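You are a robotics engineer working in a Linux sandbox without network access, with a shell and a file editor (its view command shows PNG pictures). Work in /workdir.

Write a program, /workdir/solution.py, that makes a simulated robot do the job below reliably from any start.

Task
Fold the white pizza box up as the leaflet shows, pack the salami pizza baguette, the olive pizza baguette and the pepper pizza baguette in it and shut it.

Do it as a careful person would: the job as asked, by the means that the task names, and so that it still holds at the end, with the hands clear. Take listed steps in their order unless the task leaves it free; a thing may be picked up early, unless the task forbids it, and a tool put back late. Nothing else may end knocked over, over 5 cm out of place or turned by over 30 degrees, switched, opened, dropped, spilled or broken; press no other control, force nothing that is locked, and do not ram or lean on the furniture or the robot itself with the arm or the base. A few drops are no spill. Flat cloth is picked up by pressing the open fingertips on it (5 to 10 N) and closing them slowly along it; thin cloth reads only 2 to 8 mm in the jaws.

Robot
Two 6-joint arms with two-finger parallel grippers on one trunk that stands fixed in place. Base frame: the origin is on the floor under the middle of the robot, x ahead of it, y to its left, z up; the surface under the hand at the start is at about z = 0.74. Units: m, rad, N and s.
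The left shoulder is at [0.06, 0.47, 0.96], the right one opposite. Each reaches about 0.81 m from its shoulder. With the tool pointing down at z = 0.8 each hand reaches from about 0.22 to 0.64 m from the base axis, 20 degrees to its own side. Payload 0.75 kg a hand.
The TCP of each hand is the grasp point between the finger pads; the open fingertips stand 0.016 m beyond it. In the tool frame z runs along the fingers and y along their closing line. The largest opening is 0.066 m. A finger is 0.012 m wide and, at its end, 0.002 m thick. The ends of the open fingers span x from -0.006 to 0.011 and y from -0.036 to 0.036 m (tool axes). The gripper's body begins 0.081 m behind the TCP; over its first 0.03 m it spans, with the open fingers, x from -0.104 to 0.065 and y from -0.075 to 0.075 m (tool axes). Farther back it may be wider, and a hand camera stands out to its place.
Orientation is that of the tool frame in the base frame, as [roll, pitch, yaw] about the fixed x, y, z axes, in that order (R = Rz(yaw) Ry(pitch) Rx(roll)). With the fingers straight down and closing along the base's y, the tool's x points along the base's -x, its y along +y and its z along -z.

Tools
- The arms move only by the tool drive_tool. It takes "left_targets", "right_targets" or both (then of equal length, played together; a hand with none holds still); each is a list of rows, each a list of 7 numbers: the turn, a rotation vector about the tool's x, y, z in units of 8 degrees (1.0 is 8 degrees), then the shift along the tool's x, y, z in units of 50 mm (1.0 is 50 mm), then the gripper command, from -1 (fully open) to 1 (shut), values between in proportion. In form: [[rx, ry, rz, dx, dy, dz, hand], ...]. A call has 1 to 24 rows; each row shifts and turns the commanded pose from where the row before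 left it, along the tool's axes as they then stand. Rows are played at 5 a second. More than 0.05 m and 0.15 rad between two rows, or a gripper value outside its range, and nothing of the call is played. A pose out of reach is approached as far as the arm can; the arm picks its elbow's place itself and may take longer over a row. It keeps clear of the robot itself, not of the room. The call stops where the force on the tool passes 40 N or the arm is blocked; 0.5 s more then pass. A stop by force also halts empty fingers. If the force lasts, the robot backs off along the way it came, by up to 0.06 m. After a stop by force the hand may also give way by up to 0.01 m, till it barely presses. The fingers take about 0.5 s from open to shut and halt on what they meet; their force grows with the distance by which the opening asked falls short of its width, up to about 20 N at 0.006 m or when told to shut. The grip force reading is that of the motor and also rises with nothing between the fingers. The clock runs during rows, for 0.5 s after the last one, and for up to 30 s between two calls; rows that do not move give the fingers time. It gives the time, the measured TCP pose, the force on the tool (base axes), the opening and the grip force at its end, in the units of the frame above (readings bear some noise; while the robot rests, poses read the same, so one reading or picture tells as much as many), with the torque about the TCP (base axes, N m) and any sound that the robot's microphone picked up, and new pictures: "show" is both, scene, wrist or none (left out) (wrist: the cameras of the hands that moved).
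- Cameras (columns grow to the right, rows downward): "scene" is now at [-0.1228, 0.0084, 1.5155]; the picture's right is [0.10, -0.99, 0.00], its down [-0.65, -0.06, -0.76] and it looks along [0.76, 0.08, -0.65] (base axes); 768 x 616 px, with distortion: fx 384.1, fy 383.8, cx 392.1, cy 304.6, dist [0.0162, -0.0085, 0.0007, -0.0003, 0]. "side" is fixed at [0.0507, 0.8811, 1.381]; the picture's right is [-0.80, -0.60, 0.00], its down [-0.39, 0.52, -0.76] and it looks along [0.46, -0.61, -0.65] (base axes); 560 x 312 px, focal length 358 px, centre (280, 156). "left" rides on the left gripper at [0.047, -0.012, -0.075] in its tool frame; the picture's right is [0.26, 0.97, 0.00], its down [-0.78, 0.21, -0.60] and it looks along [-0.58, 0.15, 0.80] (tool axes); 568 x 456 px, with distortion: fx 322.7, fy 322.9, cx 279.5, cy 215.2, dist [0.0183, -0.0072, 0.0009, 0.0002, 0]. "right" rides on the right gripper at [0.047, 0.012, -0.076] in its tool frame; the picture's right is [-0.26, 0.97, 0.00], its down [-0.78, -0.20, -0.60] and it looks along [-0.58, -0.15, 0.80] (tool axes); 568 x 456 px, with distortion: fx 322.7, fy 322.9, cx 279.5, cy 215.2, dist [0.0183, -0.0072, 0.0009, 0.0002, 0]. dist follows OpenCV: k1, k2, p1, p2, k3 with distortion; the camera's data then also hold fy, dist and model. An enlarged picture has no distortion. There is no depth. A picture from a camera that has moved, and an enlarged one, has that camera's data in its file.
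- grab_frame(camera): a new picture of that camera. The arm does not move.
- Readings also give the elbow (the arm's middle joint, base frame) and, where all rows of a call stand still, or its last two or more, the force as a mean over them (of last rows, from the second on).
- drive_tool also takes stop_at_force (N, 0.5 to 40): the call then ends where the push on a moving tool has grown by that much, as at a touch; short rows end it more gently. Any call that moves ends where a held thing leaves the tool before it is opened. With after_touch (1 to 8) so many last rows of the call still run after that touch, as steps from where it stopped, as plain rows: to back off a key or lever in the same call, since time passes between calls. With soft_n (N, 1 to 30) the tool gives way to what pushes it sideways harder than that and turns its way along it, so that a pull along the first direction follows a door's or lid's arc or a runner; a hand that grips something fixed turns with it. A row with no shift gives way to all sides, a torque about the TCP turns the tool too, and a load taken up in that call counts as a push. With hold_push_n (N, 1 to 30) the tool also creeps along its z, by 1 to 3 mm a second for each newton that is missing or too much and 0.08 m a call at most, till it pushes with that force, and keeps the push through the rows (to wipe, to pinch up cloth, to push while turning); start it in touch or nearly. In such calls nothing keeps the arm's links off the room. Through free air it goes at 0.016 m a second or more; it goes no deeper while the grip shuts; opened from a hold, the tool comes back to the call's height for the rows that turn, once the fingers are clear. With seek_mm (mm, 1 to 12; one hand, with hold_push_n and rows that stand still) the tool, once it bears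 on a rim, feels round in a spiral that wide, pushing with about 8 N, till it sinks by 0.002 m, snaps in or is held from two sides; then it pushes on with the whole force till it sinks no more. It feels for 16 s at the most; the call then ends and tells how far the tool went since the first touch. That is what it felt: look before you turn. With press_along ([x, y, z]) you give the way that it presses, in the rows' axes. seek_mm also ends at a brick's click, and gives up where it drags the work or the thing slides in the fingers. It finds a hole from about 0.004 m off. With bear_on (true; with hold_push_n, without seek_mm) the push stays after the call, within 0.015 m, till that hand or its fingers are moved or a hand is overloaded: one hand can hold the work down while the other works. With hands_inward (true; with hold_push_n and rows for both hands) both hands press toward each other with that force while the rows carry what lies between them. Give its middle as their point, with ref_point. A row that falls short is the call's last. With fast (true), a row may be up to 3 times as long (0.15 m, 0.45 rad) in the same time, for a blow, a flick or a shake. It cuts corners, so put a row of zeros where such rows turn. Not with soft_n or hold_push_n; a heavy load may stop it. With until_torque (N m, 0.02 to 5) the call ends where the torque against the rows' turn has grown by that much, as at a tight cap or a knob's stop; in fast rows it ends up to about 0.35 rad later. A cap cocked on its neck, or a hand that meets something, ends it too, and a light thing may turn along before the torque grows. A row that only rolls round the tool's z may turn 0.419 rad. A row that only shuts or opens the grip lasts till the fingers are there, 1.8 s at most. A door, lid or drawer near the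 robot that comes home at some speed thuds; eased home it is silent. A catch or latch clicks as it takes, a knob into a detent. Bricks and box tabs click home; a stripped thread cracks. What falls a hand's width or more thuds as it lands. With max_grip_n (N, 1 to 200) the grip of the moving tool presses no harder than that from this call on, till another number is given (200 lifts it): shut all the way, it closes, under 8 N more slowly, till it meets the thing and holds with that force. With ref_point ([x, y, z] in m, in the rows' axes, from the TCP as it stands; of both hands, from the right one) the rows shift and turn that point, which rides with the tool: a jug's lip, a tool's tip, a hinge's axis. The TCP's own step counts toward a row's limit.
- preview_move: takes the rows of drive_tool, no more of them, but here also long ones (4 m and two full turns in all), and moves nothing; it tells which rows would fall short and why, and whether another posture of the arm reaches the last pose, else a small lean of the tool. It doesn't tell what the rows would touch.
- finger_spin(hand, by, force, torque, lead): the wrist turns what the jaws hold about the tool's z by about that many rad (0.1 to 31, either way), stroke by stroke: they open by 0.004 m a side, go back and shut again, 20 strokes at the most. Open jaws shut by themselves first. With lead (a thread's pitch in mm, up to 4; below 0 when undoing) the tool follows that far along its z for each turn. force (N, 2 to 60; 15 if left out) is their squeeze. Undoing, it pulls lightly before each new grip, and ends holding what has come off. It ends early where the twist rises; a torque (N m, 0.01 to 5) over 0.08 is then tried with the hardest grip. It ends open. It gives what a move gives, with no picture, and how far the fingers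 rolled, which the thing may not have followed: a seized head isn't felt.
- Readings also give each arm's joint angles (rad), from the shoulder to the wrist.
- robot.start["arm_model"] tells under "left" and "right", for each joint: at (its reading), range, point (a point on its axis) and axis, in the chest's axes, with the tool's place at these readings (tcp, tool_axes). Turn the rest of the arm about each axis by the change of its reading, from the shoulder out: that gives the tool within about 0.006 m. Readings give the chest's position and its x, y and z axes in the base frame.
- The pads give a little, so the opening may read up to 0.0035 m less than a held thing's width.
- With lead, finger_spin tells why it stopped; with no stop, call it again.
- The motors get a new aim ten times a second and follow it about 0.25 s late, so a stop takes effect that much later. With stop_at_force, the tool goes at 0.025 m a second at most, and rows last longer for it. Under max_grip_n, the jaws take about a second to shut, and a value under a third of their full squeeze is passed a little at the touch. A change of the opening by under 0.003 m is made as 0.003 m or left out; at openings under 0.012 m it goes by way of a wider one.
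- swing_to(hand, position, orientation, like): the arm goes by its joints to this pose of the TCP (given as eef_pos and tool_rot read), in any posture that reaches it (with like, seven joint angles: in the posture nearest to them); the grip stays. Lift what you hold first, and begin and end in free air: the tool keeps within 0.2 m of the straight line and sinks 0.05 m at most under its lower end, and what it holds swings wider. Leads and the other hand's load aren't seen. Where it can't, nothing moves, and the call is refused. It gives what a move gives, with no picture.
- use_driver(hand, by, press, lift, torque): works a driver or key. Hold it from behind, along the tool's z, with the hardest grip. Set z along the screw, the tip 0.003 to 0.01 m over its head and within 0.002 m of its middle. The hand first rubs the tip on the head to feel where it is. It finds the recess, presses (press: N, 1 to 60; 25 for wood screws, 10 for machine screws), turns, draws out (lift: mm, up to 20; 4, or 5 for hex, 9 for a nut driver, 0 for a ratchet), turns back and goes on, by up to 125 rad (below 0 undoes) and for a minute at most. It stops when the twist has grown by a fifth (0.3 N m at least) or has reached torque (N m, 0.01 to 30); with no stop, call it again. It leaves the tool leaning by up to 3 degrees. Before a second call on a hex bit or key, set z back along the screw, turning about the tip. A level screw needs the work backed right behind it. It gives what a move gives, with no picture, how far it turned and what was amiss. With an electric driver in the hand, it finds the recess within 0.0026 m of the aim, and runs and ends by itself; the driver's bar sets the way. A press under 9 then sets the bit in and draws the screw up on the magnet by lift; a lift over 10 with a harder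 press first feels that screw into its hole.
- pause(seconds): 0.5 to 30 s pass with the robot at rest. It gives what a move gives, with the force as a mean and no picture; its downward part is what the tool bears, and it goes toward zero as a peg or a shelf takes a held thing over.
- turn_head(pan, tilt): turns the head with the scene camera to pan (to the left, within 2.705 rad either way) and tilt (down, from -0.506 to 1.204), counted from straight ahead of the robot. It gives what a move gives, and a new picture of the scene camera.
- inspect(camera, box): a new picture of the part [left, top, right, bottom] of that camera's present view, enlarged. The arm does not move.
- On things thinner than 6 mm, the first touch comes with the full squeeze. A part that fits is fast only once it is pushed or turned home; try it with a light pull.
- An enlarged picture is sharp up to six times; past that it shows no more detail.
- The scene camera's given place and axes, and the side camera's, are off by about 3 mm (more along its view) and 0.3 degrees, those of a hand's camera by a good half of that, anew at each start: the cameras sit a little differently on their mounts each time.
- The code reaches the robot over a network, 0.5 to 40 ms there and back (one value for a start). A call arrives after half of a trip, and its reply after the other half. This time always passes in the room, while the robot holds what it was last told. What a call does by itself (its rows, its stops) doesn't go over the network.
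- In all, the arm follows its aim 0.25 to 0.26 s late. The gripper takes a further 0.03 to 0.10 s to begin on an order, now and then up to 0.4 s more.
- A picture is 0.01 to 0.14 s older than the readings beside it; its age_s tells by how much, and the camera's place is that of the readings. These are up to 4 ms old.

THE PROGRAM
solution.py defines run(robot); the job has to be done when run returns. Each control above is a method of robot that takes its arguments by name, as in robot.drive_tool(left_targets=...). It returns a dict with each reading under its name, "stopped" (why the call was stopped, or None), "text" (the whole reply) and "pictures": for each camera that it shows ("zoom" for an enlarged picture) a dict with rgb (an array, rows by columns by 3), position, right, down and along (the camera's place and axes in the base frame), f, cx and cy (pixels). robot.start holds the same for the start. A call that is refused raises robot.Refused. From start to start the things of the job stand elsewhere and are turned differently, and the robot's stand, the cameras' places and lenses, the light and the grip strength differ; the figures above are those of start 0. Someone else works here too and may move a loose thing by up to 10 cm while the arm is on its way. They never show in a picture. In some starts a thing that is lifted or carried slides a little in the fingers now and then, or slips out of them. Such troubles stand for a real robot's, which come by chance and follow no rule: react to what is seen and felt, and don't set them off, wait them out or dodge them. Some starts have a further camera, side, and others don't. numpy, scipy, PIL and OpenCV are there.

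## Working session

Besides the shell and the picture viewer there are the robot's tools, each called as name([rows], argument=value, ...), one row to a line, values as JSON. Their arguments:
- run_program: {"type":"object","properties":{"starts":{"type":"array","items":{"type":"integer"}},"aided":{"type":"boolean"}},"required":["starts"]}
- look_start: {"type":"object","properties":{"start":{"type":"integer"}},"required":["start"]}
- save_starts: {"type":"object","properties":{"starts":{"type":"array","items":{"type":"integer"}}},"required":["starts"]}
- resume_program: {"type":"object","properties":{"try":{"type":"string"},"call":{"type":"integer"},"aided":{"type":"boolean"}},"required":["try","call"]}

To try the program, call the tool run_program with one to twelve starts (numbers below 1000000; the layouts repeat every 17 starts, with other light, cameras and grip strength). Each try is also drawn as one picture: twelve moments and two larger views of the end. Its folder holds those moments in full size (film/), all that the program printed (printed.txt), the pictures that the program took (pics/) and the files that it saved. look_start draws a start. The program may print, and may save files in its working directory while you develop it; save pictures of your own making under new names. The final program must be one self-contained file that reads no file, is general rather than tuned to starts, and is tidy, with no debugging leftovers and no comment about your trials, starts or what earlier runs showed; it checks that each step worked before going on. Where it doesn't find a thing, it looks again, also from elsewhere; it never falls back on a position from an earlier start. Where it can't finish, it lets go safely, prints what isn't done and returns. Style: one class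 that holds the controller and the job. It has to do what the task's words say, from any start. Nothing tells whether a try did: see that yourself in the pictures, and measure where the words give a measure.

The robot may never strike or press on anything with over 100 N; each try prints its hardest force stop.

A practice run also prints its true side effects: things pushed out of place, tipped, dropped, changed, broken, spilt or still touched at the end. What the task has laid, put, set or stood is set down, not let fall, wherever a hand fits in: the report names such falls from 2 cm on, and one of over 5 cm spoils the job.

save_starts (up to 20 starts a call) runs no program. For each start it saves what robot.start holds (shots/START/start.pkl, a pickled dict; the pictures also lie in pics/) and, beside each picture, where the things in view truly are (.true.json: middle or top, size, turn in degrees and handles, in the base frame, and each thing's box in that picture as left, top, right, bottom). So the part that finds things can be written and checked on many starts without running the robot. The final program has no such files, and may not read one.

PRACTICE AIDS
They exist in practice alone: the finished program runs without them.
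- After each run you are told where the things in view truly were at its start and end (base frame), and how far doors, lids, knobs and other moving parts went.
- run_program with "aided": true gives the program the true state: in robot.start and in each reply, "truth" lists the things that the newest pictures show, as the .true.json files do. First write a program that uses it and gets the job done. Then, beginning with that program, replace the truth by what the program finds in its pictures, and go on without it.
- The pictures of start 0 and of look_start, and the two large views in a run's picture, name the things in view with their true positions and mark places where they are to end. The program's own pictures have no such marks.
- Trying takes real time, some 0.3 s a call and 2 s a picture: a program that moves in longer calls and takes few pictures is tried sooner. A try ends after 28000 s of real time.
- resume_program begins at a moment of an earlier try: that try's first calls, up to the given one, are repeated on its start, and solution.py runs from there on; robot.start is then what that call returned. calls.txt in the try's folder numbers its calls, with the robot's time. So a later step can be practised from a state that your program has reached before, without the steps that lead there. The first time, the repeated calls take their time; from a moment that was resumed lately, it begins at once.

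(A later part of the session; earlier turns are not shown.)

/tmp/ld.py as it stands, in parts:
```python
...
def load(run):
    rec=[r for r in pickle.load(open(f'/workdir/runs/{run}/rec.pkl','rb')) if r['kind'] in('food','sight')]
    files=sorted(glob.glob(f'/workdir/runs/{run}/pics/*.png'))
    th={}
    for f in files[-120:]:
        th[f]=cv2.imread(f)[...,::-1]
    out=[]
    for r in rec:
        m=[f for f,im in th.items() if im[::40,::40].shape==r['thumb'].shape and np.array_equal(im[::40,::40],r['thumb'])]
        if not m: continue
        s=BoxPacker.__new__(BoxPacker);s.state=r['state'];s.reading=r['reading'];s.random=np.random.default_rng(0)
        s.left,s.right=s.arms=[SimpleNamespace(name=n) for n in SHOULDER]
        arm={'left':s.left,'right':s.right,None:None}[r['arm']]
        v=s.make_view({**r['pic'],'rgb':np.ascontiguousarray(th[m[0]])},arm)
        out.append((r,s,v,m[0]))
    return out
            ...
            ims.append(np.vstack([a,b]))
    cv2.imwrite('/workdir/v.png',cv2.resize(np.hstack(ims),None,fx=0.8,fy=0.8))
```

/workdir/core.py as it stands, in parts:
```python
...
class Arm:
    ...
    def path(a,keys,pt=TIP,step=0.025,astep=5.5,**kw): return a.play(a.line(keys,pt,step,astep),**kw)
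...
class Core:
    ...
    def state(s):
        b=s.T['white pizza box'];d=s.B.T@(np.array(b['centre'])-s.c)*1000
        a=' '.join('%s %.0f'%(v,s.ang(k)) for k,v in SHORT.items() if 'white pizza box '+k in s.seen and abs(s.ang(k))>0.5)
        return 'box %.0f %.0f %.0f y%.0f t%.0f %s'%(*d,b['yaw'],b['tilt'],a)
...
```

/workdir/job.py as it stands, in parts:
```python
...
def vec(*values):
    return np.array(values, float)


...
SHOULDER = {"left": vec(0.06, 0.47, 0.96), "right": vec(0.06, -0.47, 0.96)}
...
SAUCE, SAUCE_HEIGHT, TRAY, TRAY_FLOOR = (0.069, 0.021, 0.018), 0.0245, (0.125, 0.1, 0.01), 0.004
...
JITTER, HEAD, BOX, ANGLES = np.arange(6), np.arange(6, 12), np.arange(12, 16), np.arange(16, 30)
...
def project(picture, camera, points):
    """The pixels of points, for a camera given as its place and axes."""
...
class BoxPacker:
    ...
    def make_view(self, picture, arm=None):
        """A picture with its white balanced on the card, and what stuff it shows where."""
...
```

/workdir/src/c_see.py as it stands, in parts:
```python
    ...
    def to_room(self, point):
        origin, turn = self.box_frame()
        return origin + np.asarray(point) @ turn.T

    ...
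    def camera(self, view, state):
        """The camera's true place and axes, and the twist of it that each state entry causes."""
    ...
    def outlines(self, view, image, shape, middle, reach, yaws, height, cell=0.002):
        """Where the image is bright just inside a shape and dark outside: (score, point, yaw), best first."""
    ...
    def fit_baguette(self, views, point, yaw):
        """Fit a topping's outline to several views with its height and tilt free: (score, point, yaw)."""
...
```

```bash
cd /workdir && for r in 172 173 176 177 178 179; do echo "=== $r"; grep -n "" runs/086_start$r/log.txt | sed -n '/INJECT slip/,$p' | grep "INJECT\|FOOD\|SIGHT\|MISS\|text:\|== \|make_room\|grasp_b" | head -16 | cut -c1-260; done
```

```text
=== 172
607: 566  1421   INJECT slip ['slip', 2, -0.095]
611: 570  1428   INJECTED {'salami pizza baguette': ([0.064, 0.002, 0.013], 95.0, 0), 'olive pizza baguette': ([-0.064, 0.003, 0.013], 94.0, 0), 'pepper pizza baguette': ([-0.024, -0.056, 0.035], 39.0, 33)}
612: 570  1428  MISS the held thing left the tool < grasp_baguette < pack
622: 578  1437   FOOD salami [437. 218.] 96 err [-3. -2.] 1 | olive [311. 208.] 96 err [-2. -3.] 2 | tray [368. -20.] -8
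623: 578  1437  MISS the pepper baguette is not to be seen < pack
630: 583  1445   FOOD salami [437. 218.] 96 err [-3. -2.] 1 | olive [311. 208.] 96 err [-2. -3.] 2 | tray [369. -19.] -8
631: 583  1445  MISS the pepper baguette is not to be seen < pack
638: 588  1453   FOOD salami [437. 218.] 96 err [-3. -2.] 1 | olive [311. 208.] 96 err [-2. -3.] 2 | tray [368. -20.] -8
639: 588  1453  MISS the pepper baguette is not to be seen < pack
646: 593  1460   FOOD salami [437. 218.] 96 err [-3. -2.] 1 | olive [311. 208.] 96 err [-2. -3.] 2 | tray [369. -19.] -8
647: 593  1460  MISS the pepper baguette is not to be seen < pack
654: 598  1469   FOOD salami [437. 218.] 96 err [-3. -2.] 1 | olive [311. 208.] 96 err [-2. -3.] 2 | tray [368. -20.] -8
655: 598  1469  MISS the pepper baguette is not to be seen < pack
=== 173
527: 488  1286   INJECT slip ['slip', 0, -0.12]
531: 492  1291   INJECTED {'salami pizza baguette': ([-0.039, -0.147, 0.04], -131.0, 33), 'olive pizza baguette': ([-0.025, -0.233, 0.014], -98.0, 0), 'pepper pizza baguette': ([0.053, -0.251, 0.014], -100.0, 0)}
532: 492  1291  MISS the held thing left the tool < grasp_baguette < pack
542: 501  1302   FOOD pepper [ 443. -166.] 80 err [-3.  0.] 0 | olive [ 365. -152.] 84 err [-2.  0.] 2 | salami [359. -82.] 36 err [ 10. -15.] -13 | tray [ 364. -153.] -8
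571: 523  1343     FOOD salami [347. -71.] 32 err [ 1. -1.] -2 | pepper [ 443. -165.] 80 err [-3.  1.] 0 | olive [ 367. -153.] 80 err [-3.  2.] 1 | tray [ 365. -152.] -8
573: 526  1351     SIGHT moved [-3.  3.  0.] 4
574: 526  1351     SIGHT moved [-1.  2.  0.] -1
587: 539  1372     FOOD salami [349.  59.] 16 err [ 1. -1.] -3 | pepper [441. -45.] 76 err [-4.  1.] -1 | olive [365. -31.] 76 err [-4.  0.] 0 | tray [362. -28.] -10
588: 540  1372   FOOD salami [349.  59.] 16 err [ 1. -1.] -3 | pepper [443. -45.] 76 err [-2.  1.] -1 | olive [365. -31.] 76 err [-4.  0.] 0 | tray [363. -27.] -10
589: 540  1372   grasp_baguette left [349.  59. 740.] 0
591: 543  1381    SIGHT moved [4. 4. 0.] 3
596: 548  1385    SIGHT moved [4. 2. 0.] 0
616: 568  1416  == 12 pack the olive baguette
619: 570  1416   FOOD salami [435. 227.] 88 err [-5.  0.] 0 | pepper [441. -43.] 76 err [-4.  0.] -1 | olive [357. -27.] 72 err [-10.   1.] 1 | tray [362. -24.] -10
620: 570  1416   grasp_baguette left [357. -27. 740.] 10
622: 573  1424    SIGHT moved [8. 7. 0.] -1
=== 176
546: 509  1317   INJECT slip ['slip', 0, -0.145]
550: 513  1322   INJECTED {'salami pizza baguette': ([-0.058, -0.16, 0.038], -100.0, 25), 'olive pizza baguette': ([-0.013, -0.216, 0.014], -93.0, 0), 'pepper pizza baguette': ([0.066, -0.224, 0.014], -94.0, 0)}
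551: 513  1322  MISS the held thing left the tool < grasp_baguette < pack
561: 522  1333   FOOD salami [341.  27.] 64 err [20. -3.] -16 | pepper [451. -33.] 88 err [ 4. -2.] 2 | olive [371. -27.] 88 err [ 3. -2.] 1 | tray [371. -27.] -2
562: 522  1333   grasp_baguette left [341.  27. 740.] 0
564: 525  1347    SIGHT moved [-15.2   6.2  26.2] 14.46603846849382
566: 527  1352    SIGHT moved [ 11.  -29.  -26.2] 6.0
567: 527  1352  MISS a baguette has moved < check_unmoved < grasp_baguette < grasp_baguette < pack
577: 536  1362   FOOD salami [341.  25.] 64 err [20. -5.] -16 | pepper [451. -33.] 88 err [ 4. -2.] 2 | olive [371. -27.] 88 err [ 3. -2.] 1 | tray [372. -28.] -2
578: 536  1362   grasp_baguette left [341.  25. 740.] 0
580: 539  1376    SIGHT moved [-14.9   8.   25.2] 14.66931478307987
583: 542  1381    SIGHT moved [ 11.  -29.  -25.2] 6.0
584: 542  1381  MISS a baguette has moved < check_unmoved < grasp_baguette < grasp_baguette < pack
594: 551  1391   FOOD salami [341.  27.] 64 err [20. -3.] -16 | pepper [451. -33.] 88 err [ 4. -2.] 2 | olive [371. -27.] 88 err [ 3. -2.] 1 | tray [371. -27.] -2
595: 551  1391   grasp_baguette left [341.  27. 740.] 0
597: 554  1406    SIGHT moved [-15.1   6.7  25.8] 14.94433301940363
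=== 177
553: 511  1365   INJECT slip ['slip', 1, -0.05]
557: 515  1371   INJECTED {'salami pizza baguette': ([0.051, -0.002, 0.013], -90.0, 0), 'olive pizza baguette': ([-0.045, -0.023, 0.013], -97.0, 0), 'pepper pizza baguette': ([0.067, -0.251, 0.014], -101.0, 0)}
558: 515  1371  MISS the held thing left the tool < grasp_baguette < pack
568: 523  1380   FOOD salami [467. 261.] 88 err [-3. -1.] -2 | pepper [481.  11.] 80 err [-1. -1.] 1 | olive [373. 243.] 84 err [-1.  1.] 1 | tray [403.  26.] -10
569: 523  1380   grasp_baguette left [373. 243. 740.] 0
571: 526  1393    SIGHT moved [0. 1. 0.] -1
574: 529  1396    SIGHT moved [1. 0. 0.] 0
591: 547  1422  == 13 pack the pepper baguette
594: 549  1422   FOOD salami [467. 260.] 88 err [-3. -2.] -2 | pepper [481.  10.] 80 err [-1. -2.] 1 | olive [367. 264.] 92 err [-2. -2.] 3 | tray [402.  27.] -10
595: 549  1422   make_room left [ 0.  0. 13.]
610: 562  1443   grasp_baguette left [481.  10. 740.] 18
612: 564  1447    SIGHT moved [ 0.  2. -0.] -2
614: 566  1449    SIGHT moved [ 0. -1.  0.] 1
631: 584  1478  == 14 put the tray back
633: 585  1478   FOOD salami [481. 261.] 84 err [-1.  1.] -1 | pepper [419. 261.] 92 err [-1. -1.] 2 | olive [355. 265.] 96 err [-2. -0.] 2 | tray [403.  26.] -10
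646: 601  1514   FOOD salami [481. 260.] 84 err [-1.  0.] -1 | pepper [419. 262.] 92 err [-1.  0.] 2 | olive [355. 264.] 96 err [-2. -1.] 2 | tray [511. -61.] -8
=== 178
608: 570  1420   INJECT slip ['slip', 2, -0.055]
612: 574  1426   INJECTED {'salami pizza baguette': ([0.064, -0.007, 0.013], -91.0, 0), 'olive pizza baguette': ([-0.061, -0.006, 0.013], -82.0, 0), 'pepper pizza baguette': ([0.016, -0.052, 0.038], -87.0, 26)}
613: 574  1426  MISS the held thing left the tool < grasp_baguette < pack
623: 583  1436   FOOD salami [439. 202.] 88 err [-1.  0.] -1 | olive [313. 198.] 96 err [-3.  1.] -2 | pepper [409. 170.] 116 err [14. 15.] 23 | tray [377. -18.] -2
624: 583  1436   grasp_baguette left [409. 170. 740.] 0
626: 586  1448    SIGHT moved [ 13. -18.   0.] -12
631: 591  1455    SIGHT moved [-4.7 11.5 23.6] 24.180354710930885
632: 592  1459      text: stopped in row 4 (left hand): the force on the tool passed its limit at 54 N (the readings are from after the stop); the commanded pose is now the measured one ['stopped in row 4 (left hand): the force on the tool passed its limit at 
634: 592  1459  MISS the arm was stopped: stopped in row 4 (left hand): the force on the tool passed its limit at 54 N (the readings are from after the stop); the commanded pose is now the measured one < play < play < follow < descend < grasp_baguette < grasp_
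644: 602  1470   FOOD salami [445. 196.] 92 err [-2. -1.] 1 | olive [319. 192.] 100 err [-1.  1.] 2 | pepper [407. 162.] 116 err [ 6. 13.] 22 | tray [378. -19.] -2
645: 602  1470   grasp_baguette left [407. 162. 740.] 0
647: 605  1482    SIGHT moved [20. -4.  0.] -7
652: 610  1489    SIGHT moved [ 15. -25.   0.] -8
653: 610  1489  MISS a baguette has moved < check_unmoved < grasp_baguette < grasp_baguette < pack
663: 619  1502   FOOD salami [449. 197.] 92 err [-2. -0.] 1 | olive [319. 191.] 100 err [-3.  2.] 1 | pepper [411. 163.] 116 err [ 6. 11.] 22 | tray [377. -18.] -2
664: 619  1502   grasp_baguette left [411. 163. 740.] 0
=== 179
558: 523  1355   INJECT slip ['slip', 1, -0.1]
562: 527  1360   INJECTED {'salami pizza baguette': ([0.046, -0.002, 0.013], 93.0, 0), 'olive pizza baguette': ([-0.036, -0.106, 0.063], 89.0, 5), 'pepper pizza baguette': ([-0.1, -0.213, 0.014], 84.0, 0)}
563: 527  1360  MISS the held thing left the tool < grasp_baguette < pack
573: 536  1372   FOOD pepper [291. -26.] 84 err [2. 2.] 0 | salami [429. 190.] 92 err [1. 2.] -1 | olive [385.  88.] 84 err [35.  7.] -5 | tray [372. -34.] -4
574: 536  1372   grasp_baguette left [385.  88. 740.] 0
576: 539  1386    SIGHT moved [-33.3  -3.4  48.7] 5.52713337245838
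578: 541  1390    SIGHT moved [ 17.  -22.  -48.7] -2.0
579: 541  1390  MISS a baguette has moved < check_unmoved < grasp_baguette < grasp_baguette < pack
589: 550  1400   FOOD pepper [291. -26.] 84 err [2. 2.] 0 | salami [429. 188.] 92 err [1. 0.] -1 | olive [387.  88.] 84 err [37.  7.] -5 | tray [371. -35.] -4
590: 550  1400   grasp_baguette left [387.  88. 740.] 0
592: 553  1414    SIGHT moved [-35.4  -4.   48.7] 6.195988256242302
594: 555  1418    SIGHT moved [ 17.  -23.  -48.7] -3.0
595: 555  1418  MISS a baguette has moved < check_unmoved < grasp_baguette < grasp_baguette < pack
605: 564  1429   FOOD pepper [291. -26.] 84 err [2. 2.] 0 | salami [429. 190.] 92 err [1. 2.] -1 | olive [387.  88.] 84 err [37.  7.] -5 | tray [372. -34.] -4
606: 564  1429   grasp_baguette left [387.  88. 740.] 0
608: 567  1443    SIGHT moved [-35.2  -3.5  48.6] 5.6959081906714175
```

```bash
cd /workdir && cat > /tmp/v5.py <<'EOF'
import sys;sys.path.insert(0,'/tmp')
from ld import *
ims=[]
for run,n in (('172',578),('173',501),('176',522),('178',583),('179',536),('173',570)):
    o=load('086_start'+run)
    r,s,v,f=[x for x in o if x[0]['n']==n][0]
    c=s.to_room((0,-0.1,0.02));px=project(v.picture,s.camera(v,s.state),c).astype(int)
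    im=np.pad(v.picture['rgb'][...,::-1],((200,200),(200,200),(0,0)))[px[1]+200-110:px[1]+200+110,px[0]+200-170:px[0]+200+170]
    im=cv2.resize(im,None,fx=1.7,fy=1.7,interpolation=cv2.INTER_CUBIC);cv2.putText(im,f'{run} {n}',(5,20),0,0.7,(0,255,255),2);ims.append(im)
    middle = vec(0.5, (r['args'][0][0] + s.state[BOX[1]]) / 2 - 0.04, s.state[BOX[2]])
    m=s.outlines(v, v.sauce, SAUCE, middle, 0.32, np.arange(0, 180, 4), SAUCE_HEIGHT)
    print(run,n,[(round(float(a),2),(b[:2]*1000).round().tolist(),int(c)) for a,b,c in m[:6]])
cv2.imwrite('/workdir/v.png',np.vstack([np.hstack(ims[:3]),np.hstack(ims[3:])]))
EOF
sed -i 's/files\[-120:\]/files[-260:]/' /tmp/ld.py; python3 /tmp/v5.py; grep -n "" runs/086_start173/log.txt | sed -n '543,650p' | cut -c1-170 | grep -v "LOOK\|HAND"
```

```text
172 578 [(0.53, [437.0, 218.0], 96), (0.45, [311.0, 208.0], 96), (0.26, [411.0, 152.0], 48), (0.26, [405.0, 194.0], 40), (0.25, [381.0, 174.0], 44), (0.24, [353.0, 150.0], 40)]
173 501 [(0.52, [443.0, -164.0], 80), (0.42, [365.0, -152.0], 84), (0.32, [367.0, -112.0], 88), (0.32, [361.0, -80.0], 36), (0.23, [391.0, -200.0], 168), (0.23, [329.0, -132.0], 84)]
176 522 [(0.5, [341.0, 26.0], 64), (0.44, [451.0, -32.0], 88), (0.34, [371.0, -26.0], 88), (0.2, [401.0, -74.0], 176), (0.2, [399.0, 50.0], 176), (0.11, [491.0, -88.0], 168)]
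178 583 [(0.39, [439.0, 203.0], 88), (0.38, [313.0, 199.0], 100), (0.29, [409.0, 169.0], 120), (0.19, [393.0, 235.0], 0), (0.07, [451.0, 49.0], 104), (0.05, [253.0, -147.0], 92)]
179 536 [(0.54, [291.0, -26.0], 84), (0.51, [429.0, 188.0], 92), (0.27, [387.0, 88.0], 84), (0.2, [341.0, 10.0], 168), (0.17, [347.0, 78.0], 88), (0.12, [251.0, 26.0], 172)]
173 570 [(0.56, [435.0, 229.0], 88), (0.5, [441.0, -41.0], 76), (0.49, [357.0, -27.0], 72), (0.26, [387.0, -77.0], 168), (0.17, [405.0, -1.0], 152), (0.15, [479.0, 201.0], 4)]
543: 501  1302   arrange
544: 501  1302    hold_box [378. 218.] 0.008
545: 501  1302     take right [-106.  -45.   28.] 0.027
546: 501  1302      approach right [-106.  -45.   28.]
547: 503  1318         . r 36 at [-108.7  -85.2   65.3] off [-2.2  0.  -0.2] 0.2° w 26.4/27 F [1. 0. 2.] 
550: 506  1320         . r 1 at [-109.4  -86.    62.6] off [-2.9 -0.8 -2.9] 0.5° w 26.4/27 F [-2. -1.  2.] 
551: 507  1321         . r 5 at [-104.9  -44.1   28.7] off [1.6 0.9 0.7] 0.3° w 26.4/27 F [-3. -6.  5.] 
552: 508  1322         . r 1 at [-105.2  -43.9   28.5] off [1.3 1.1 0.5] 0.7° w 26.8/27 F [2. 2. 5.] 
553: 509  1323         . r 1 at [-106.3  -44.1   28.4] off [0.2 0.9 0.4] 0.8° w 26.8/27 F [ 7.  6. -2.] 
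554: 510  1324         . r 1 at [-106.9  -44.7   28.8] off [-0.4  0.3  0.8] 0.4° w 26.8/27 F [ 5.  6. -2.] 
555: 510  1324      pinch right
556: 511  1326         . r 5 at [-108.   -45.4   28.9] off [-1.5 -0.4  0.9] 0.6° w 1.9/0 F [ 1.  2. -0.] 
557: 512  1326       . r 1 at [-105.6  -41.7   29.3] off [0.9 3.3 4.3] 0.6° w 1.7/0 F [-8. -9. 14.] 
559: 514  1327       . r 1 at [-108.2  -46.6   29. ] off [-0.3  2.1  1. ] 0.4° w 1.9/0 F [ 6.  8. -4.] 
560: 514  1327     carry [378. 218.]
561: 515  1331        . r 17 at [-109.4   88.2   29. ] off [ 0.5 -0.9  0.9] 0.7° w 1.7/0 F [ -5. -12.   8.] 
562: 516  1332       . r 1 at [-107.1  -48.7   29.1] off [0.8 0.  4.1] 0.5° w 1.7/0 F [ -4. -11.  10.] 
564: 517  1332    release_box
565: 517  1332     let_go right
566: 518  1334        . r 3 at [-108.3  -41.9   29.1] off [-1.   1.4  4.1] 0.3° w 25.6/26 F [ -4. -10.  10.] max_grip_n
567: 519  1335        . r 4 at [-107.   -99.1   67.7] off [-0.7 -0.9 -8.4] 0.9° w 25.8/26 F [ 4. 10. -5.] 
568: 521  1343       . r 36 at [ -64.  -815.1  312.9] off [-2.6  1.   3.2] 0.1° w 28.9/30 F [-1.  1.  1.] 
570: 522  1343    drag_tray [ -7. 130.   0.]
571: 523  1343     FOOD salami [347. -71.] 32 err [ 1. -1.] -2 | pepper [ 443. -165.] 80 err [-3.  1.] 0 | olive [ 367. -153.] 80 err [-3.  2.] 1 | tray [ 365. -152.] -8
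572: 525  1351       . r 28 at [ -73.3 -350.7   83.8] off [2.1 0.6 1.8] 0.6° w 59.1/60 F [-4. -5.  1.] 
573: 526  1351     SIGHT moved [-3.  3.  0.] 4
574: 526  1351     SIGHT moved [-1.  2.  0.] -1
575: 527  1352       . r 5 at [ -76.5 -352.3   31. ] off [-1.1 -1.  -1. ] 0.2° w 59.1/60 F [-0. -1.  4.] 
576: 528  1353       . r 1 at [ -75.2 -350.6   32.6] off [0.2 0.7 0.6] 0.2° w 59.1/60 F [-7. -7.  2.] 
577: 529  1354       . r 4 at [ -77.4 -352.1   10.9] off [-2.  -0.8 -1.1] 0.4° w 59.1/60 F [-4. -5.  3.] 
578: 529  1354     drag right [ -7. 130.   0.] 9
579: 529  1354      press_down right 9
580: 530  1355         . r 1 at [ -77.  -352.1    9.3] off [-1.6 -0.7 -0.7] 0.4° w 59.1/60 F [-2. -1.  4.] 
581: 531  1358         . r 10 at [ -76.2 -351.5    3.6] off [-0.8 -0.2 -6.4] 0.1° w 58.3/60 F [-4. -4. 10.] hold_push_n
582: 532  1362        . r 19 at [ -73.5 -224.8    3.7] off [ 5.1 -3.6 -6.3] 0.8° w 58.5/60 F [ -5. -14.  12.] hold_push_n
583: 533  1363        . r 1 at [ -75.6 -221.7    3.6] off [ 8.9 -3.9 -6.4] 0.9° w 59.7/60 F [ 2. -5. 14.] hold_push_n
584: 534  1364        . r 1 at [ -75.7 -221.6    3.6] off [12.5 -4.  -6.4] 0.9° w 59.7/60 F [10.  4. 15.] hold_push_n
585: 536  1366        . r 3 at [ -75.7 -222.3   63.9] off [-0.  -0.7  0.3] 0.1° w 59.1/60 F [-1. -0. -5.] 
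586: 538  1372       . r 29 at [ -96.1 -808.   310.7] off [0.6 2.  1. ] 0.2° w 59.1/60 F [ 8. -3.  3.] 
587: 539  1372     FOOD salami [349.  59.] 16 err [ 1. -1.] -3 | pepper [441. -45.] 76 err [-4.  1.] -1 | olive [365. -31.] 76 err [-4.  0.] 0 | tray [362. -28.] -10
588: 540  1372   FOOD salami [349.  59.] 16 err [ 1. -1.] -3 | pepper [443. -45.] 76 err [-2.  1.] -1 | olive [365. -31.] 76 err [-4.  0.] 0 | tray [363. -27.] -10
589: 540  1372   grasp_baguette left [349.  59. 740.] 0
590: 542  1381      . l 30 at [ -39.8 -151.8   85.7] off [-2.  -3.9 -1.3] 0.5° w 63.8/66 F [-6.  8.  2.] 
591: 543  1381    SIGHT moved [4. 4. 0.] 3
592: 544  1383      . l 5 at [ -34.3 -147.9   40.5] off [-0.6 -3.9  4.5] 0.6° w 63.6/66 F [ 2. -6.  7.] 
593: 545  1383      . l 1 at [ -34.  -148.3   39.4] off [-0.3 -4.3  3.4] 0.8° w 63.5/66 F [ 2. -6. 12.] 
594: 546  1385      . l 1 at [ -33.4 -146.    38. ] off [ 0.4 -2.   2. ] 0.5° w 65.4/66 F [-2. -2. 11.] 
595: 547  1385      . l 1 at [ -33.4 -145.9   37.9] off [ 0.4 -1.9  1.9] 0.5° w 65.2/66 F [  7. -11.  15.] 
596: 548  1385    SIGHT moved [4. 2. 0.] 0
597: 549  1387      . l 5 at [ -33.  -146.1   15.7] off [ 0.7 -2.   5.7] 0.5° w 65.5/66 F [-1. -2. 18.] 
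598: 550  1388      . l 2 at [ -33.1 -145.    10.6] off [ 0.6 -1.   5.6] 0.6° w 65.5/66 F [ 1. -3. 18.] 
599: 551  1392      . l 8 at [ -33.3 -143.9    4.4] off [ 0.4  0.1 -0.6] 0.6° w 46.2/0 F [ 2. -5. 14.] max_grip_n
600: 552  1393      . l 5 at [ -34.7 -140.     5.3] off [-1.   4.1 -2.7] 0.6° w 46.0/0 F [ 5. -8. -3.] 
601: 553  1395      . l 7 at [ -31.7 -138.2   77.3] off [ 2.   5.9 -7.7] 1.3° w 46.0/0 F [-2.  2. -6.] 
602: 554  1400     . l 20 at [47.2  5.6 80.2] off [-3.8  5.6 -8.8] 1.2° w 46.0/0 F [10. -7. -3.] 
604: 556  1401     . l 2 at [48.   5.2 80. ] off [-3.   5.2 -9. ] 1.3° w 46.0/0 F [10. -6. -2.] 
606: 558  1403     . l 5 at [46.1  8.6 27.4] off [ -4.9   8.6 -10.6] 1.5° w 46.0/0 F [1. 0. 3.] 
607: 559  1403     . l 1 at [45.5  8.  27.3] off [ -5.5   8.  -10.7] 1.5° w 46.0/0 F [ 3. -0. -6.] 
608: 560  1404     . l 1 at [48.   3.1 36.7] off [-3.   3.1 -1.3] 0.3° w 46.0/0 F [-1.  2. -6.] 
609: 561  1405     . l 1 at [52.4 -1.  42.2] off [ 1.4 -1.   4.2] 0.3° w 46.0/0 F [-10.   5.   1.] 
610: 562  1406     . l 6 at [53.4 -3.2 14.2] off [ 2.4 -3.2  2.2] 0.4° w 46.0/0 F [ 3. -2.  3.] 
611: 563  1408     . l 4 at [52.8 -3.1 13. ] off [ 1.8 -3.1  1. ] 0.5° w 58.0/58 F [ 4. -2.  2.] max_grip_n
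612: 564  1410     . l 7 at [53.5 -2.8 94.8] off [ 2.5 -2.8  5.8] 0.7° w 58.0/58 F [-2.  1. -6.] 
613: 565  1415     . l 24 at [-90.8 386.9 311.1] off [-3.5  0.5  0.7] 0.4° w 58.0/58 F [-1. -1.  2.] 
615: 568  1416  CHECKPOINT 12 call 568
616: 568  1416  == 12 pack the olive baguette
617: 568  1416  pack olive
619: 570  1416   FOOD salami [435. 227.] 88 err [-5.  0.] 0 | pepper [441. -43.] 76 err [-4.  0.] -1 | olive [357. -27.] 72 err [-10.   1.] 1 | tray [362. -24.] -10
620: 570  1416   grasp_baguette left [357. -27. 740.] 10
621: 572  1424      . l 28 at [ -24.1 -255.    86.1] off [-0.6 -1.1 -1.6] 0.3° w 64.0/66 F [-6.  8.  1.] 
622: 573  1424    SIGHT moved [8. 7. 0.] -1
623: 574  1428      . l 5 at [ -16.  -247.4   34.1] off [-0.5 -0.6 -2.6] 0.4° w 64.0/66 F [ 0. -0.  4.] 
624: 575  1429      . l 1 at [ -17.1 -244.    29.4] off [-1.5  2.7 -7.3] 0.6° w 64.0/66 F [ 10. -14.  -4.] 
625: 576  1430      . l 1 at [ -16.8 -245.3   34.7] off [-1.2  1.5 -2. ] 0.2° w 64.0/66 F [ 5. -6. -4.] 
626: 577  1430      . l 1 at [ -16.6 -245.9   36.9] off [-1.   0.9  0.2] 0.1° w 64.0/66 F [-9. 12. -0.] 
627: 578  1430    SIGHT moved [2. 4. 0.] 0
628: 579  1432      . l 5 at [ -18.  -244.9   10.1] off [-2.5  1.9 -0.6] 0.7° w 64.0/66 F [-5.  8.  3.] 
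629: 580  1435      . l 8 at [ -18.  -245.8    9.3] off [-2.5  1.  -1.4] 0.6° w 43.1/0 F [-9. 12.  2.] max_grip_n
630: 581  1437      . l 5 at [ -17.9 -243.7   11.5] off [-2.4  3.1 -2.2] 1.0° w 42.9/0 F [-2.  2. -7.] 
631: 582  1439      . l 7 at [ -14.5 -247.3   91.3] off [ 1.  -0.5  0.7] 0.2° w 42.9/0 F [-2.  2. -7.] 
632: 583  1443     . l 17 at [-50.9  -0.1  94.8] off [ 0.1 -0.1  4.1] 0.2° w 42.9/0 F [ 8. -6. -2.] 
634: 585  1444     . l 1 at [-51.3   0.9  94.2] off [-0.3  0.9  3.5] 0.2° w 42.9/0 F [ 7. -5. -3.] 
636: 587  1445     . l 5 at [-51.1  -1.   41. ] off [-0.1 -1.   2.3] 0.4° w 42.9/0 F [ 2. -2.  2.] 
637: 588  1446     . l 1 at [-51.2  -0.1  38.8] off [-0.2 -0.1  0.2] 0.3° w 42.9/0 F [ 3. -1.  3.] 
638: 589  1448     . l 6 at [-51.4  -0.2  12.7] off [-0.4 -0.2 -0. ] 0.3° w 42.9/0 F [ 1. -1.  2.] 
639: 590  1449     . l 4 at [-50.6   0.9  12.2] off [ 0.4  0.9 -0.5] 0.1° w 58.0/58 F [ 2. -1.  3.] max_grip_n
640: 591  1451     . l 7 at [-49.   -0.6  89.8] off [ 2.  -0.6  0.1] 0.4° w 58.0/58 F [-2.  1. -6.] 
641: 593  1457     . l 25 at [-89.4 385.4 311.7] off [-1.3 -0.8  1.3] 0.3° w 58.0/58 F [-5. -4. -6.] 
643: 596  1459  CHECKPOINT 13 call 596
644: 596  1459  == 13 pack the pepper baguette
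645: 596  1459  pack pepper
647: 598  1459   FOOD salami [435. 229.] 88 err [-5.  2.] 0 | pepper [441. -41.] 76 err [-4.  2.] -1 | olive [327. 219.] 92 err [-10.  -0.] 2 | tray [361. -25.] -10
648: 598  1459   make_room left [ 0.  0. 14.]
649: 598  1459    approach left [ 0.  0. 91.] [ 0.  0. 91.]
650: 600  1466       . l 25 at [-3.8 -1.1 92.1] off [-3.8 -1.1  1.4] 0.4° w 0.0/0 F [0. 0. 3.] 
```

View /workdir/v.png

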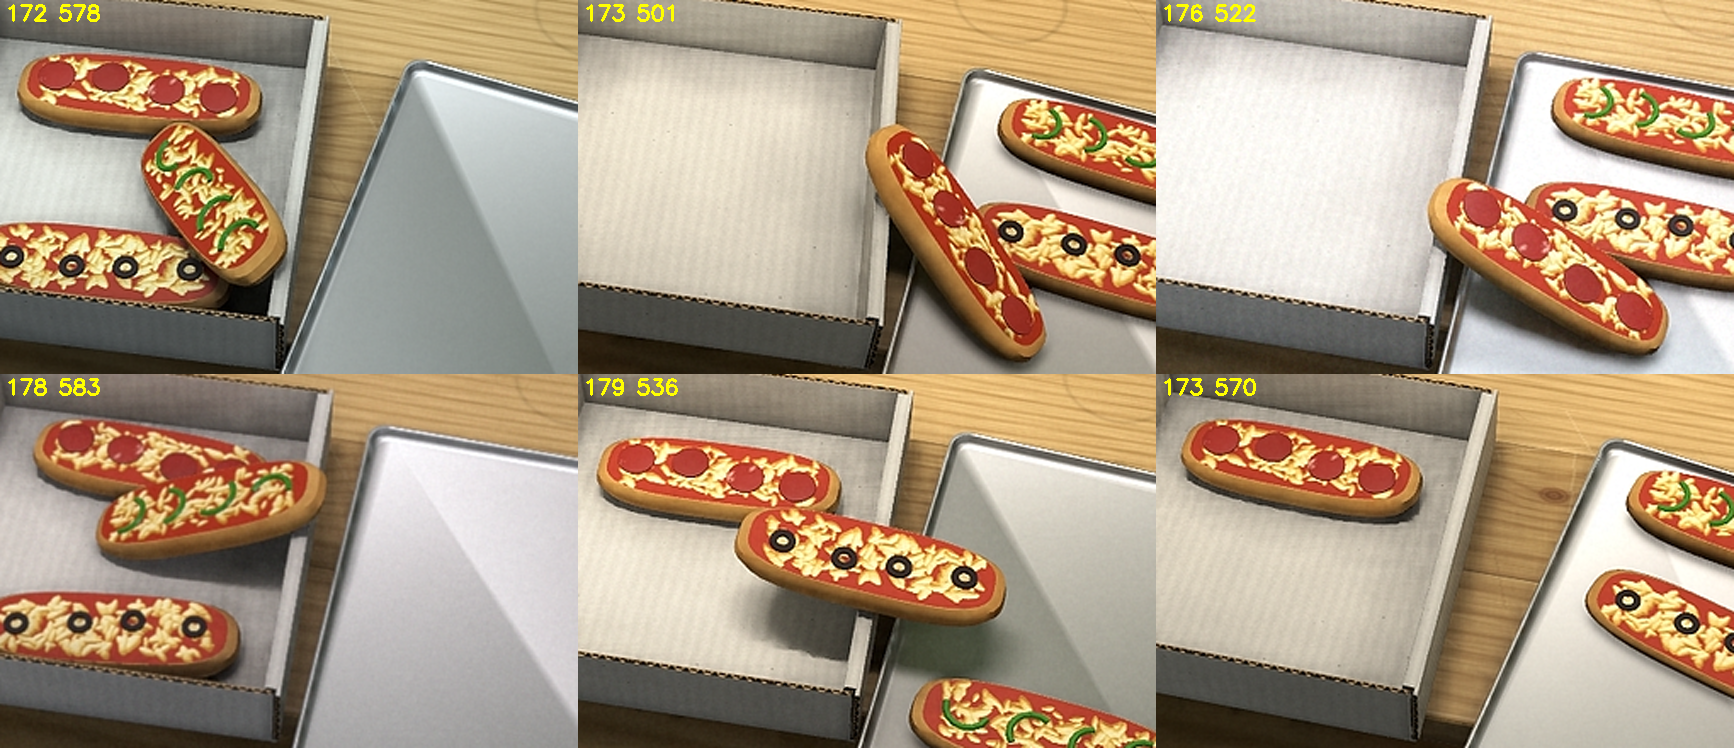

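```bash
cd /workdir && cat > /tmp/fit6.py <<'EOF'
import os;os.environ['OMP_NUM_THREADS']='1';os.environ['OPENBLAS_NUM_THREADS']='1'
import sys,time;sys.path.insert(0,'/tmp')
from ld import *
from multiprocessing import Pool
cv2.setNumThreads(1)
def one(run):
    food=None;out=[];n=0;inj=[int(l.split()[0]) for l in open(f'/workdir/runs/{run}/log.txt') if 'INJECTED' in l]
    if not inj: return []
    for r,s,v,f in load(run):
        if r['kind']=='food': food=v;continue
        if food is None or r['n']<inj[0]: continue
        n+=1
        if n>4: break
        p,y=r['args'][:2]
        m=s.outlines(v, v.sauce, SAUCE, p, 0.03, y + np.arange(-12, 13), SAUCE_HEIGHT, 0.001)
        fl=m[0][0] if m else 0
        res=[s.fit_baguette([food,v],p,y) for _ in range(3)]
        th=[t for k,t in (r['things'] or {}).items() if 'baguette' in k]
        t=min(th,key=lambda t:np.linalg.norm(np.array(t['centre'][:2])-p[:2])) if th else None
        out.append(f"{run[9:]} {r['n']} flat {fl:.2f} {[('%.2f'%x[0],*(x[1]*1000-(0,0,740)).round().astype(int).tolist(),round(x[2])) for x in res]} true {t and (np.array(t['centre'])*1000-(0,0,753)).round()} {t and (t['yaw']%180,t['tilt'])}")
    return out
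for o in Pool(6).map(one,sys.argv[1:]): print(*o,sep='\n')
EOF
nproc; time python3 /tmp/fit6.py $(cd runs; ls -d 086_*)
```

```text
2
Still running in the background as job /tmp/bash_jobs.1000/97fc57f1f910 (pid 18620).
```

```bash
cd /workdir && grep -n "text:" runs/086_start177/log.txt | cut -c1-200 | head; n=$(grep -n "passed its limit" runs/086_start177/log.txt | head -1 | cut -d: -f1); sed -n "$((n-14)),$((n+12))p" runs/086_start177/log.txt | cut -c1-200; echo; n=$(grep -n "out of reach" runs/086_start174/log.txt | head -1 | cut -d: -f1); sed -n "$((n-22)),$((n+4))p" runs/086_start174/log.txt | cut -c1-330
```

```text
77:  72   158     text: stopped in row 7 (left hand): the force on the tool passed its limit at 40 N (the readings are from after the stop); the commanded pose is now the measured one ['stopped in row
184: 167   430     text: stopped in row 13 (left hand): the held thing left the tool; the commanded pose is now the measured one ['stopped in row 13 (left hand): the held thing left the tool; the comm
334: 308   857     text: stopped in row 6 (left hand): the held thing left the tool; the commanded pose is now the measured one ['stopped in row 6 (left hand): the held thing left the tool; the comman
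338: 313   884     text: None ['heard: click, click']
  61   139      . l 5 at [-125.5  -33.2   67.9] off [ 0.6  0.2 -0.1] 0.3° w 65.9/66 F [ 8. -4. -3.] 
  62   144      . l 21 at [-255.   260.4  310.5] off [0.4 0.2 0.2] 0.4° w 65.9/66 F [ 1.  0. -6.] 
  63   144    LOOK ok 0.98 (0.3s) box [497. 282.] -14.1 err [-1.7  0.3] -0.1 |NS 32/32 
  63   144  raise_side near
  63   144   approach left [-130.  -32.    8.] [-130.  -32.   73.]
  64   149      . l 21 at [-129.5  -32.1   73.8] off [ 0.5 -0.6  0.8] 0.6° w 60.1/60 F [0. 0. 3.] 
  65   149    LOOK ok 0.99 (0.1s) box [497. 282.] -14.1 err [-1.9  0.5] 0.0 |NS 31/32 
  66   149    HAND left ok 1.00 (1.1s) tip moved [-0.1  0.1  0.2] joints [ 0.1  0.1  0.3 -0.3  0.3  2.9] base [ 1.5 -0.5  2. ]
  67   151      . l 1 at [-130.3  -32.    72.6] off [-0.3 -0.4 -0.4] 0.2° w 60.1/60 F [-2.  1.  2.] 
  68   152      . l 6 at [-129.1  -32.9    8.4] off [ 0.9 -1.3  0.4] 0.2° w 60.1/60 F [ 1. -0.  4.] 
  69   153      . l 1 at [-130.9  -31.4    6.8] off [-0.9  0.2 -1.2] 0.6° w 60.1/60 F [ 2. -2.  2.] 
  69   153   press_down left 10
  70   154      . l 1 at [-130.5  -31.6    6.5] off [-0.5 -0.   0.5] 0.6° w 60.1/60 F [ 2. -1.  4.] 
  71   156      . l 10 at [-128.9  -32.1    3.9] off [ 1.1 -0.5 -2.1] 1.0° w 59.6/60 F [-2.  2. 12.] hold_push_n
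  72   158     text: stopped in row 7 (left hand): the force on the tool passed its limit at 40 N (the readings are from after the stop); the commanded pose is now the measured one ['stopped in row 7 
  72   158     . l 14 at [-122.7  -33.     3.8] off [0. 0. 0.] 0.0° w 38.1/13 F [-4.  1.  4.] hold_push_n max_grip_n
  72   158   roll_wall near -0.0316 0
  73   163      . l 19 at [-115.1  -31.1   17. ] off [-1.4  0.5 -4.2] 1.8° w 14.1/13 F [-6.  3. 10.] hold_push_n
  74   165      . l 10 at [-114.9  -31.2   16.8] off [-1.2  0.4 -4.4] 1.7° w 13.9/13 F [-5.  3. 10.] hold_push_n bear_on
  77   187      . l 4 at [-120.   -32.9   18.8] off [-3.  -1.3 -7.8] 0.7° w 64.4/66 F [ 4. -4. 12.] max_grip_n
  79   190      . l 5 at [-118.   -31.7   67.2] off [ 1.  -0.1 -0.8] 0.4° w 65.9/66 F [ 9. -4. -2.] 
  80   194      . l 21 at [-260.   265.2  311. ] off [-0.3  0.1  0.5] 0.4° w 65.9/66 F [ 1.  0. -6.] 
  81   194    LOOK ok 0.99 (0.3s) box [502. 282.] -12.7 err [-1.7  0.5] 0.2 |NS 43/68!! 
  81   194  raise_side near
  81   194   approach left [-130.  -32.    8.] [-130.  -32.   73.]
  82   200      . l 21 at [-128.9  -33.1   74.6] off [ 1.1 -1.5  1.6] 0.4° w 60.1/60 F [ 1. -1.  5.] 
  83   200    LOOK ok 0.98 (0.2s) box [502. 282.] -12.7 err [-1.7  0.5] 0.1 |NS 43/68!! 

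 603  1473     . r 33 at [  21.6 -222.    82.8] off [1.9 2.5 0.8] 0.4° w 60.7/60 F [-11. -15.  -1.] 
 605  1475     . r 5 at [  19.7 -224.6   30.8] off [-0.  -0.1 -1.2] 0.3° w 60.7/60 F [2. 3. 4.] 
 606  1476     . r 4 at [  19.  -224.5   10.6] off [-0.7 -0.  -1.4] 0.3° w 60.7/60 F [-1. -0.  3.] 
 606  1476   drag right [ 98. -97.  -0.] 9
 606  1476    press_down right 9
 607  1477       . r 1 at [  18.9 -224.5    8.8] off [-0.8  0.  -1.2] 0.3° w 60.7/60 F [1. 3. 4.] 
 608  1479       . r 10 at [  19.3 -223.7    3.5] off [-0.4  0.8 -6.5] 0.4° w 61.4/60 F [-7. -7. 11.] hold_push_n
 609  1484      . r 20 at [ 112.3 -310.2    4.9] off [-6.  10.8 -5.1] 1.1° w 60.3/60 F [-12.  -4.  12.] hold_push_n
 610  1485      . r 2 at [ 119.1 -318.2    4.8] off [-4.9 12.7 -5.2] 1.0° w 60.3/60 F [-2.  5. 12.] hold_push_n
 611  1486      . r 1 at [ 119.1 -318.4    4.8] off [-3.7 14.4 -5.2] 1.4° w 59.9/60 F [ 9. 15. 14.] hold_push_n
 613  1488      . r 3 at [ 117.9 -318.3   64.6] off [-1.  -0.2 -0.3] 0.3° w 60.7/60 F [-1. -1. -5.] 
 615  1498     . r 46 at [ -69.4 -804.6  309.7] off [-5.1  1.1 -2.8] 0.6° w 60.7/60 F [-6.  3. -6.] 
 616  1498   FOOD pepper [379. 209.] 92 err [ 0. -4.] 1 | salami [319. 199.] 96 err [-122.   -9.] 11 | tray [ 496. -110.] -2
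 617  1500  CHECKPOINT 15 call 617
 617  1500  == 15 shut the lid
 617  1500  shut_lid
 617  1500   lower_lid
 617  1500    -- -1 fold the flap in
 617  1500    hold_box [423. 170.]
 617  1500     fetch_box [410. 170.]
 617  1500      take left [-118.  -50.   24.] 0.028
 617  1500       approach left [-118.  -50.   24.]
 620  1515          text: None ["left hand out of reach, approached as far as the arm can: row 15 (row 15: the arm would meet the robot's body; short by 0.009 m and 0.035 rad)"]
 620  1515          . l 43 at [-139.7  -34.9   79.2] off [0. 0. 0.] 0.0° w 27.4/28 F [ 1. -2.  2.] 
 620  1515  MISS the arm was stopped: out of reach < play < play < travel < approach < take < fetch_box < hold_box < lower_lid < shut_lid
 620  1515  back_off
 622  1516     . l 3 at [-139.9  -34.1   78.2] off [-0.1  0.3 -0.4] 0.2° w 45.5/45 F [-1.  0. -2.] max_grip_n
```

```bash
sleep 60; cat /tmp/bash_jobs.1000/97fc57f1f910/stdout; cat /tmp/bash_jobs.1000/97fc57f1f910/stderr; ps aux --sort=-%cpu | head -10 | cut -c1-160; free -m
```

```text
2
USER       PID %CPU %MEM    VSZ   RSS TTY      STAT START   TIME COMMAND
root         1  0.6  0.3  67452 15536 ?        S<Ll 02:14   5:44 /process_api --firecracker-init --addr 0.0.0.0:2024 --max-ws-buffer-size 32768 --block-local-co
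root     18640  0.3  0.0      0     0 ?        I    17:54   0:02 [kdamond.0]
root     18217  0.0  0.0      0     0 ?        I    17:48   0:00 [kworker/0:2-mm_percpu_wq]
root     18216  0.0  0.0      0     0 ?        I    17:47   0:00 [kworker/1:0-cgroup_pidlist_destroy]
               total        used        free      shared  buff/cache   available
Mem:            3984        1618        2447          13          87        2366
Swap:              0           0           0
```

```bash
kill -- -$(cat /tmp/bash_jobs.1000/97fc57f1f910/pid); cd /workdir && cat > /tmp/cache.py <<'EOF'
import sys;sys.path.insert(0,'/workdir')
import pickle,glob,cv2,numpy as np,re
def pics(run):
    """map call number -> file, by thumbnails, lazily"""
    return sorted(glob.glob(f'/workdir/runs/{run}/pics/*.png'),key=lambda f:int(re.search(r'/(\d+)_[a-z]+\.png',f)[1]))
def attach(run,rec):
    files=pics(run);th={}
    for f in files:
        if int(re.search(r'/(\d+)_[a-z]+\.png',f)[1])>=min(r['n'] for r in rec)-5: th[cv2.imread(f)[::40,::40,::-1].tobytes()]=f
    for r in rec: r['file']=th.get(np.ascontiguousarray(r['thumb']).tobytes())
    return [r for r in rec if r['file']]
if __name__=='__main__':
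    for run in sys.argv[1:]:
        rec=[r for r in pickle.load(open(f'/workdir/runs/{run}/rec.pkl','rb')) if r['kind'] in('food','sight','box','hand')]
        pickle.dump(attach(run,rec),open(f'/tmp/rec_{run}.pkl','wb'))
EOF
time python3 /tmp/cache.py $(cd runs; ls -d 085_* 086_*)
cat > /tmp/ld.py <<'EOF'
import sys;sys.path.insert(0,'/workdir')
import pickle,glob,cv2,numpy as np
from job import *
import job
from types import SimpleNamespace
def recs(run,*kinds): return [r for r in pickle.load(open(f'/tmp/rec_{run}.pkl','rb')) if r['kind'] in kinds]
def make(r,cls=BoxPacker):
    s=cls.__new__(cls);s.state=r['state'].copy();s.doubt=r['doubt'].copy();s.unseen=set(r['unseen']);s.resting=r['resting'].copy();s.reading=r['reading'];s.random=np.random.default_rng(0)
    s.left,s.right=s.arms=[SimpleNamespace(name=n) for n in SHOULDER]
    arm={'left':s.left,'right':s.right,None:None}[r['arm']]
    return s,s.make_view({**r['pic'],'rgb':np.ascontiguousarray(cv2.imread(r['file'])[...,::-1])},arm)
EOF
cat > /tmp/fit6.py <<'EOF'
import sys,time;sys.path.insert(0,'/tmp')
from ld import *
def one(run):
    food=None;out=[];n=0;inj=[int(l.split()[0]) for l in open(f'/workdir/runs/{run}/log.txt') if 'INJECTED {' in l or 'MISS the arm was stopped: stopped in row 14 (left hand): the held' in l]
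    if not inj: return []
    for r in recs(run,'food','sight'):
        if r['n']<inj[0]: continue
        s,v=make(r)
        if r['kind']=='food': food=v;continue
        n+=1
        if n>3: break
        p,y=r['args'][:2]
        m=s.outlines(v, v.sauce, SAUCE, p, 0.03, y + np.arange(-12, 13), SAUCE_HEIGHT, 0.001)
        fl=m[0][0] if m else 0
        t0=time.time();res=[s.fit_baguette([food,v],p,y) for _ in range(2)];t0=(time.time()-t0)/2
        th=[t for k,t in (r['things'] or {}).items() if 'baguette' in k]
        t=min(th,key=lambda t:np.linalg.norm(np.array(t['centre'][:2])-p[:2])) if th else None
        print(f"{run[9:]} {r['n']} flat {fl:.2f} {[('%.2f'%x[0],*(x[1]*1000-(0,0,740)).round().astype(int).tolist(),round(x[2])) for x in res]} true {t and (np.array(t['centre'])*1000-(0,0,753)).round()} {t and (t['yaw']%180,t['tilt'])} {t0:.1f}s",flush=True)
for run in sys.argv[1:]: one(run)
EOF
time python3 /tmp/fit6.py 086_start{171,174,175,176,178,179,180,181}
```

```text
171 514 flat 0.15 [('0.48', 350, 138, 34, 92), ('0.48', 350, 138, 34, 92)] true [351. 146.  32.] (91.0, 36) 2.4s
171 519 flat 0.29 [('0.52', 350, 138, 33, 91), ('0.52', 350, 138, 33, 91)] true [351. 146.  32.] (91.0, 36) 2.5s
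171 554 flat 0.38 [('0.49', 470, -7, 2, 88), ('0.49', 470, -7, 2, 88)] true [473.  -5.   1.] (87.0, 0) 2.3s
174 527 flat 0.10 [('0.32', 392, 79, 2, 84), ('0.53', 370, 78, 32, 91)] true [371.  76.  32.] (91.0, 33) 2.4s
174 530 flat 0.26 [('0.55', 370, 79, 33, 91), ('0.55', 370, 79, 33, 91)] true [371.  76.  32.] (91.0, 33) 2.5s
174 573 flat 0.36 [('0.47', 475, -23, 1, 87), ('0.47', 475, -23, 1, 87)] true [477. -18.   1.] (85.0, 0) 2.6s
175 573 flat 0.14 [('0.61', 435, 103, 32, 90), ('0.61', 435, 103, 32, 90)] true [433.  97.  32.] (90.0, 33) 2.4s
175 575 flat 0.22 [('0.63', 435, 103, 32, 90), ('0.63', 435, 103, 32, 90)] true [433.  97.  32.] (90.0, 33) 2.4s
176 525 flat 0.25 [('0.55', 326, 33, 26, 79), ('0.55', 326, 33, 26, 78)] true [321.  30.  25.] (80.0, 25) 2.4s
176 527 flat 0.32 [('0.51', 325, 33, 25, 80), ('0.51', 325, 33, 25, 80)] true [321.  30.  25.] (80.0, 25) 2.4s
176 539 flat 0.25 [('0.54', 326, 34, 25, 79), ('0.54', 326, 34, 25, 79)] true [321.  30.  25.] (80.0, 25) 2.4s
178 586 flat 0.20 [('0.43', 436, 206, 2, 79), ('0.43', 436, 206, 2, 79)] true [395. 155.  25.] (93.0, 26) 2.4s
178 591 flat 0.24 [('0.33', 417, 164, 24, 127), ('0.37', 473, 176, -46, 84)] true [401. 148.  19.] (94.0, 29) 2.4s
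178 605 flat 0.20 [('0.43', 442, 199, 3, 83), ('0.43', 442, 199, 3, 83)] true [401. 149.  20.] (94.0, 28) 2.5s
179 539 flat 0.19 [('0.47', 352, 84, 49, 90), ('0.47', 352, 84, 49, 90)] true [350.  81.  50.] (89.0, 5) 2.5s
179 541 flat 0.32 [('0.55', 352, 85, 49, 90), ('0.55', 352, 85, 49, 90)] true [350.  81.  50.] (89.0, 5) 2.5s
179 553 flat 0.19 [('0.46', 352, 84, 49, 90), ('0.46', 352, 84, 49, 90)] true [350.  81.  50.] (89.0, 5) 2.4s
180 582 flat 0.15 [('0.58', 371, 111, 25, 95), ('0.58', 371, 111, 25, 95)] true [370. 104.  27.] (96.0, 27) 2.5s
180 584 flat 0.25 [('0.56', 372, 110, 25, 95), ('0.56', 372, 110, 25, 95)] true [370. 104.  27.] (96.0, 27) 2.5s
181 513 flat 0.18 [('0.51', 442, 103, 47, 91), ('0.51', 442, 103, 47, 91)] true [443. 104.  49.] (92.0, 1) 2.5s
181 516 flat 0.00 [('0.60', 442, 102, 48, 93), ('0.60', 442, 102, 48, 93)] true [443. 104.  49.] (92.0, 1) 2.5s
181 541 flat 0.36 [('0.53', 380, -23, 0, 89), ('0.53', 380, -23, 0, 89)] true [381. -22.   1.] (87.0, 0) 2.5s
real	0m46.108s
user	0m42.651s
sys	0m1.781s

real	1m53.468s
user	2m27.323s
sys	0m18.651s
```

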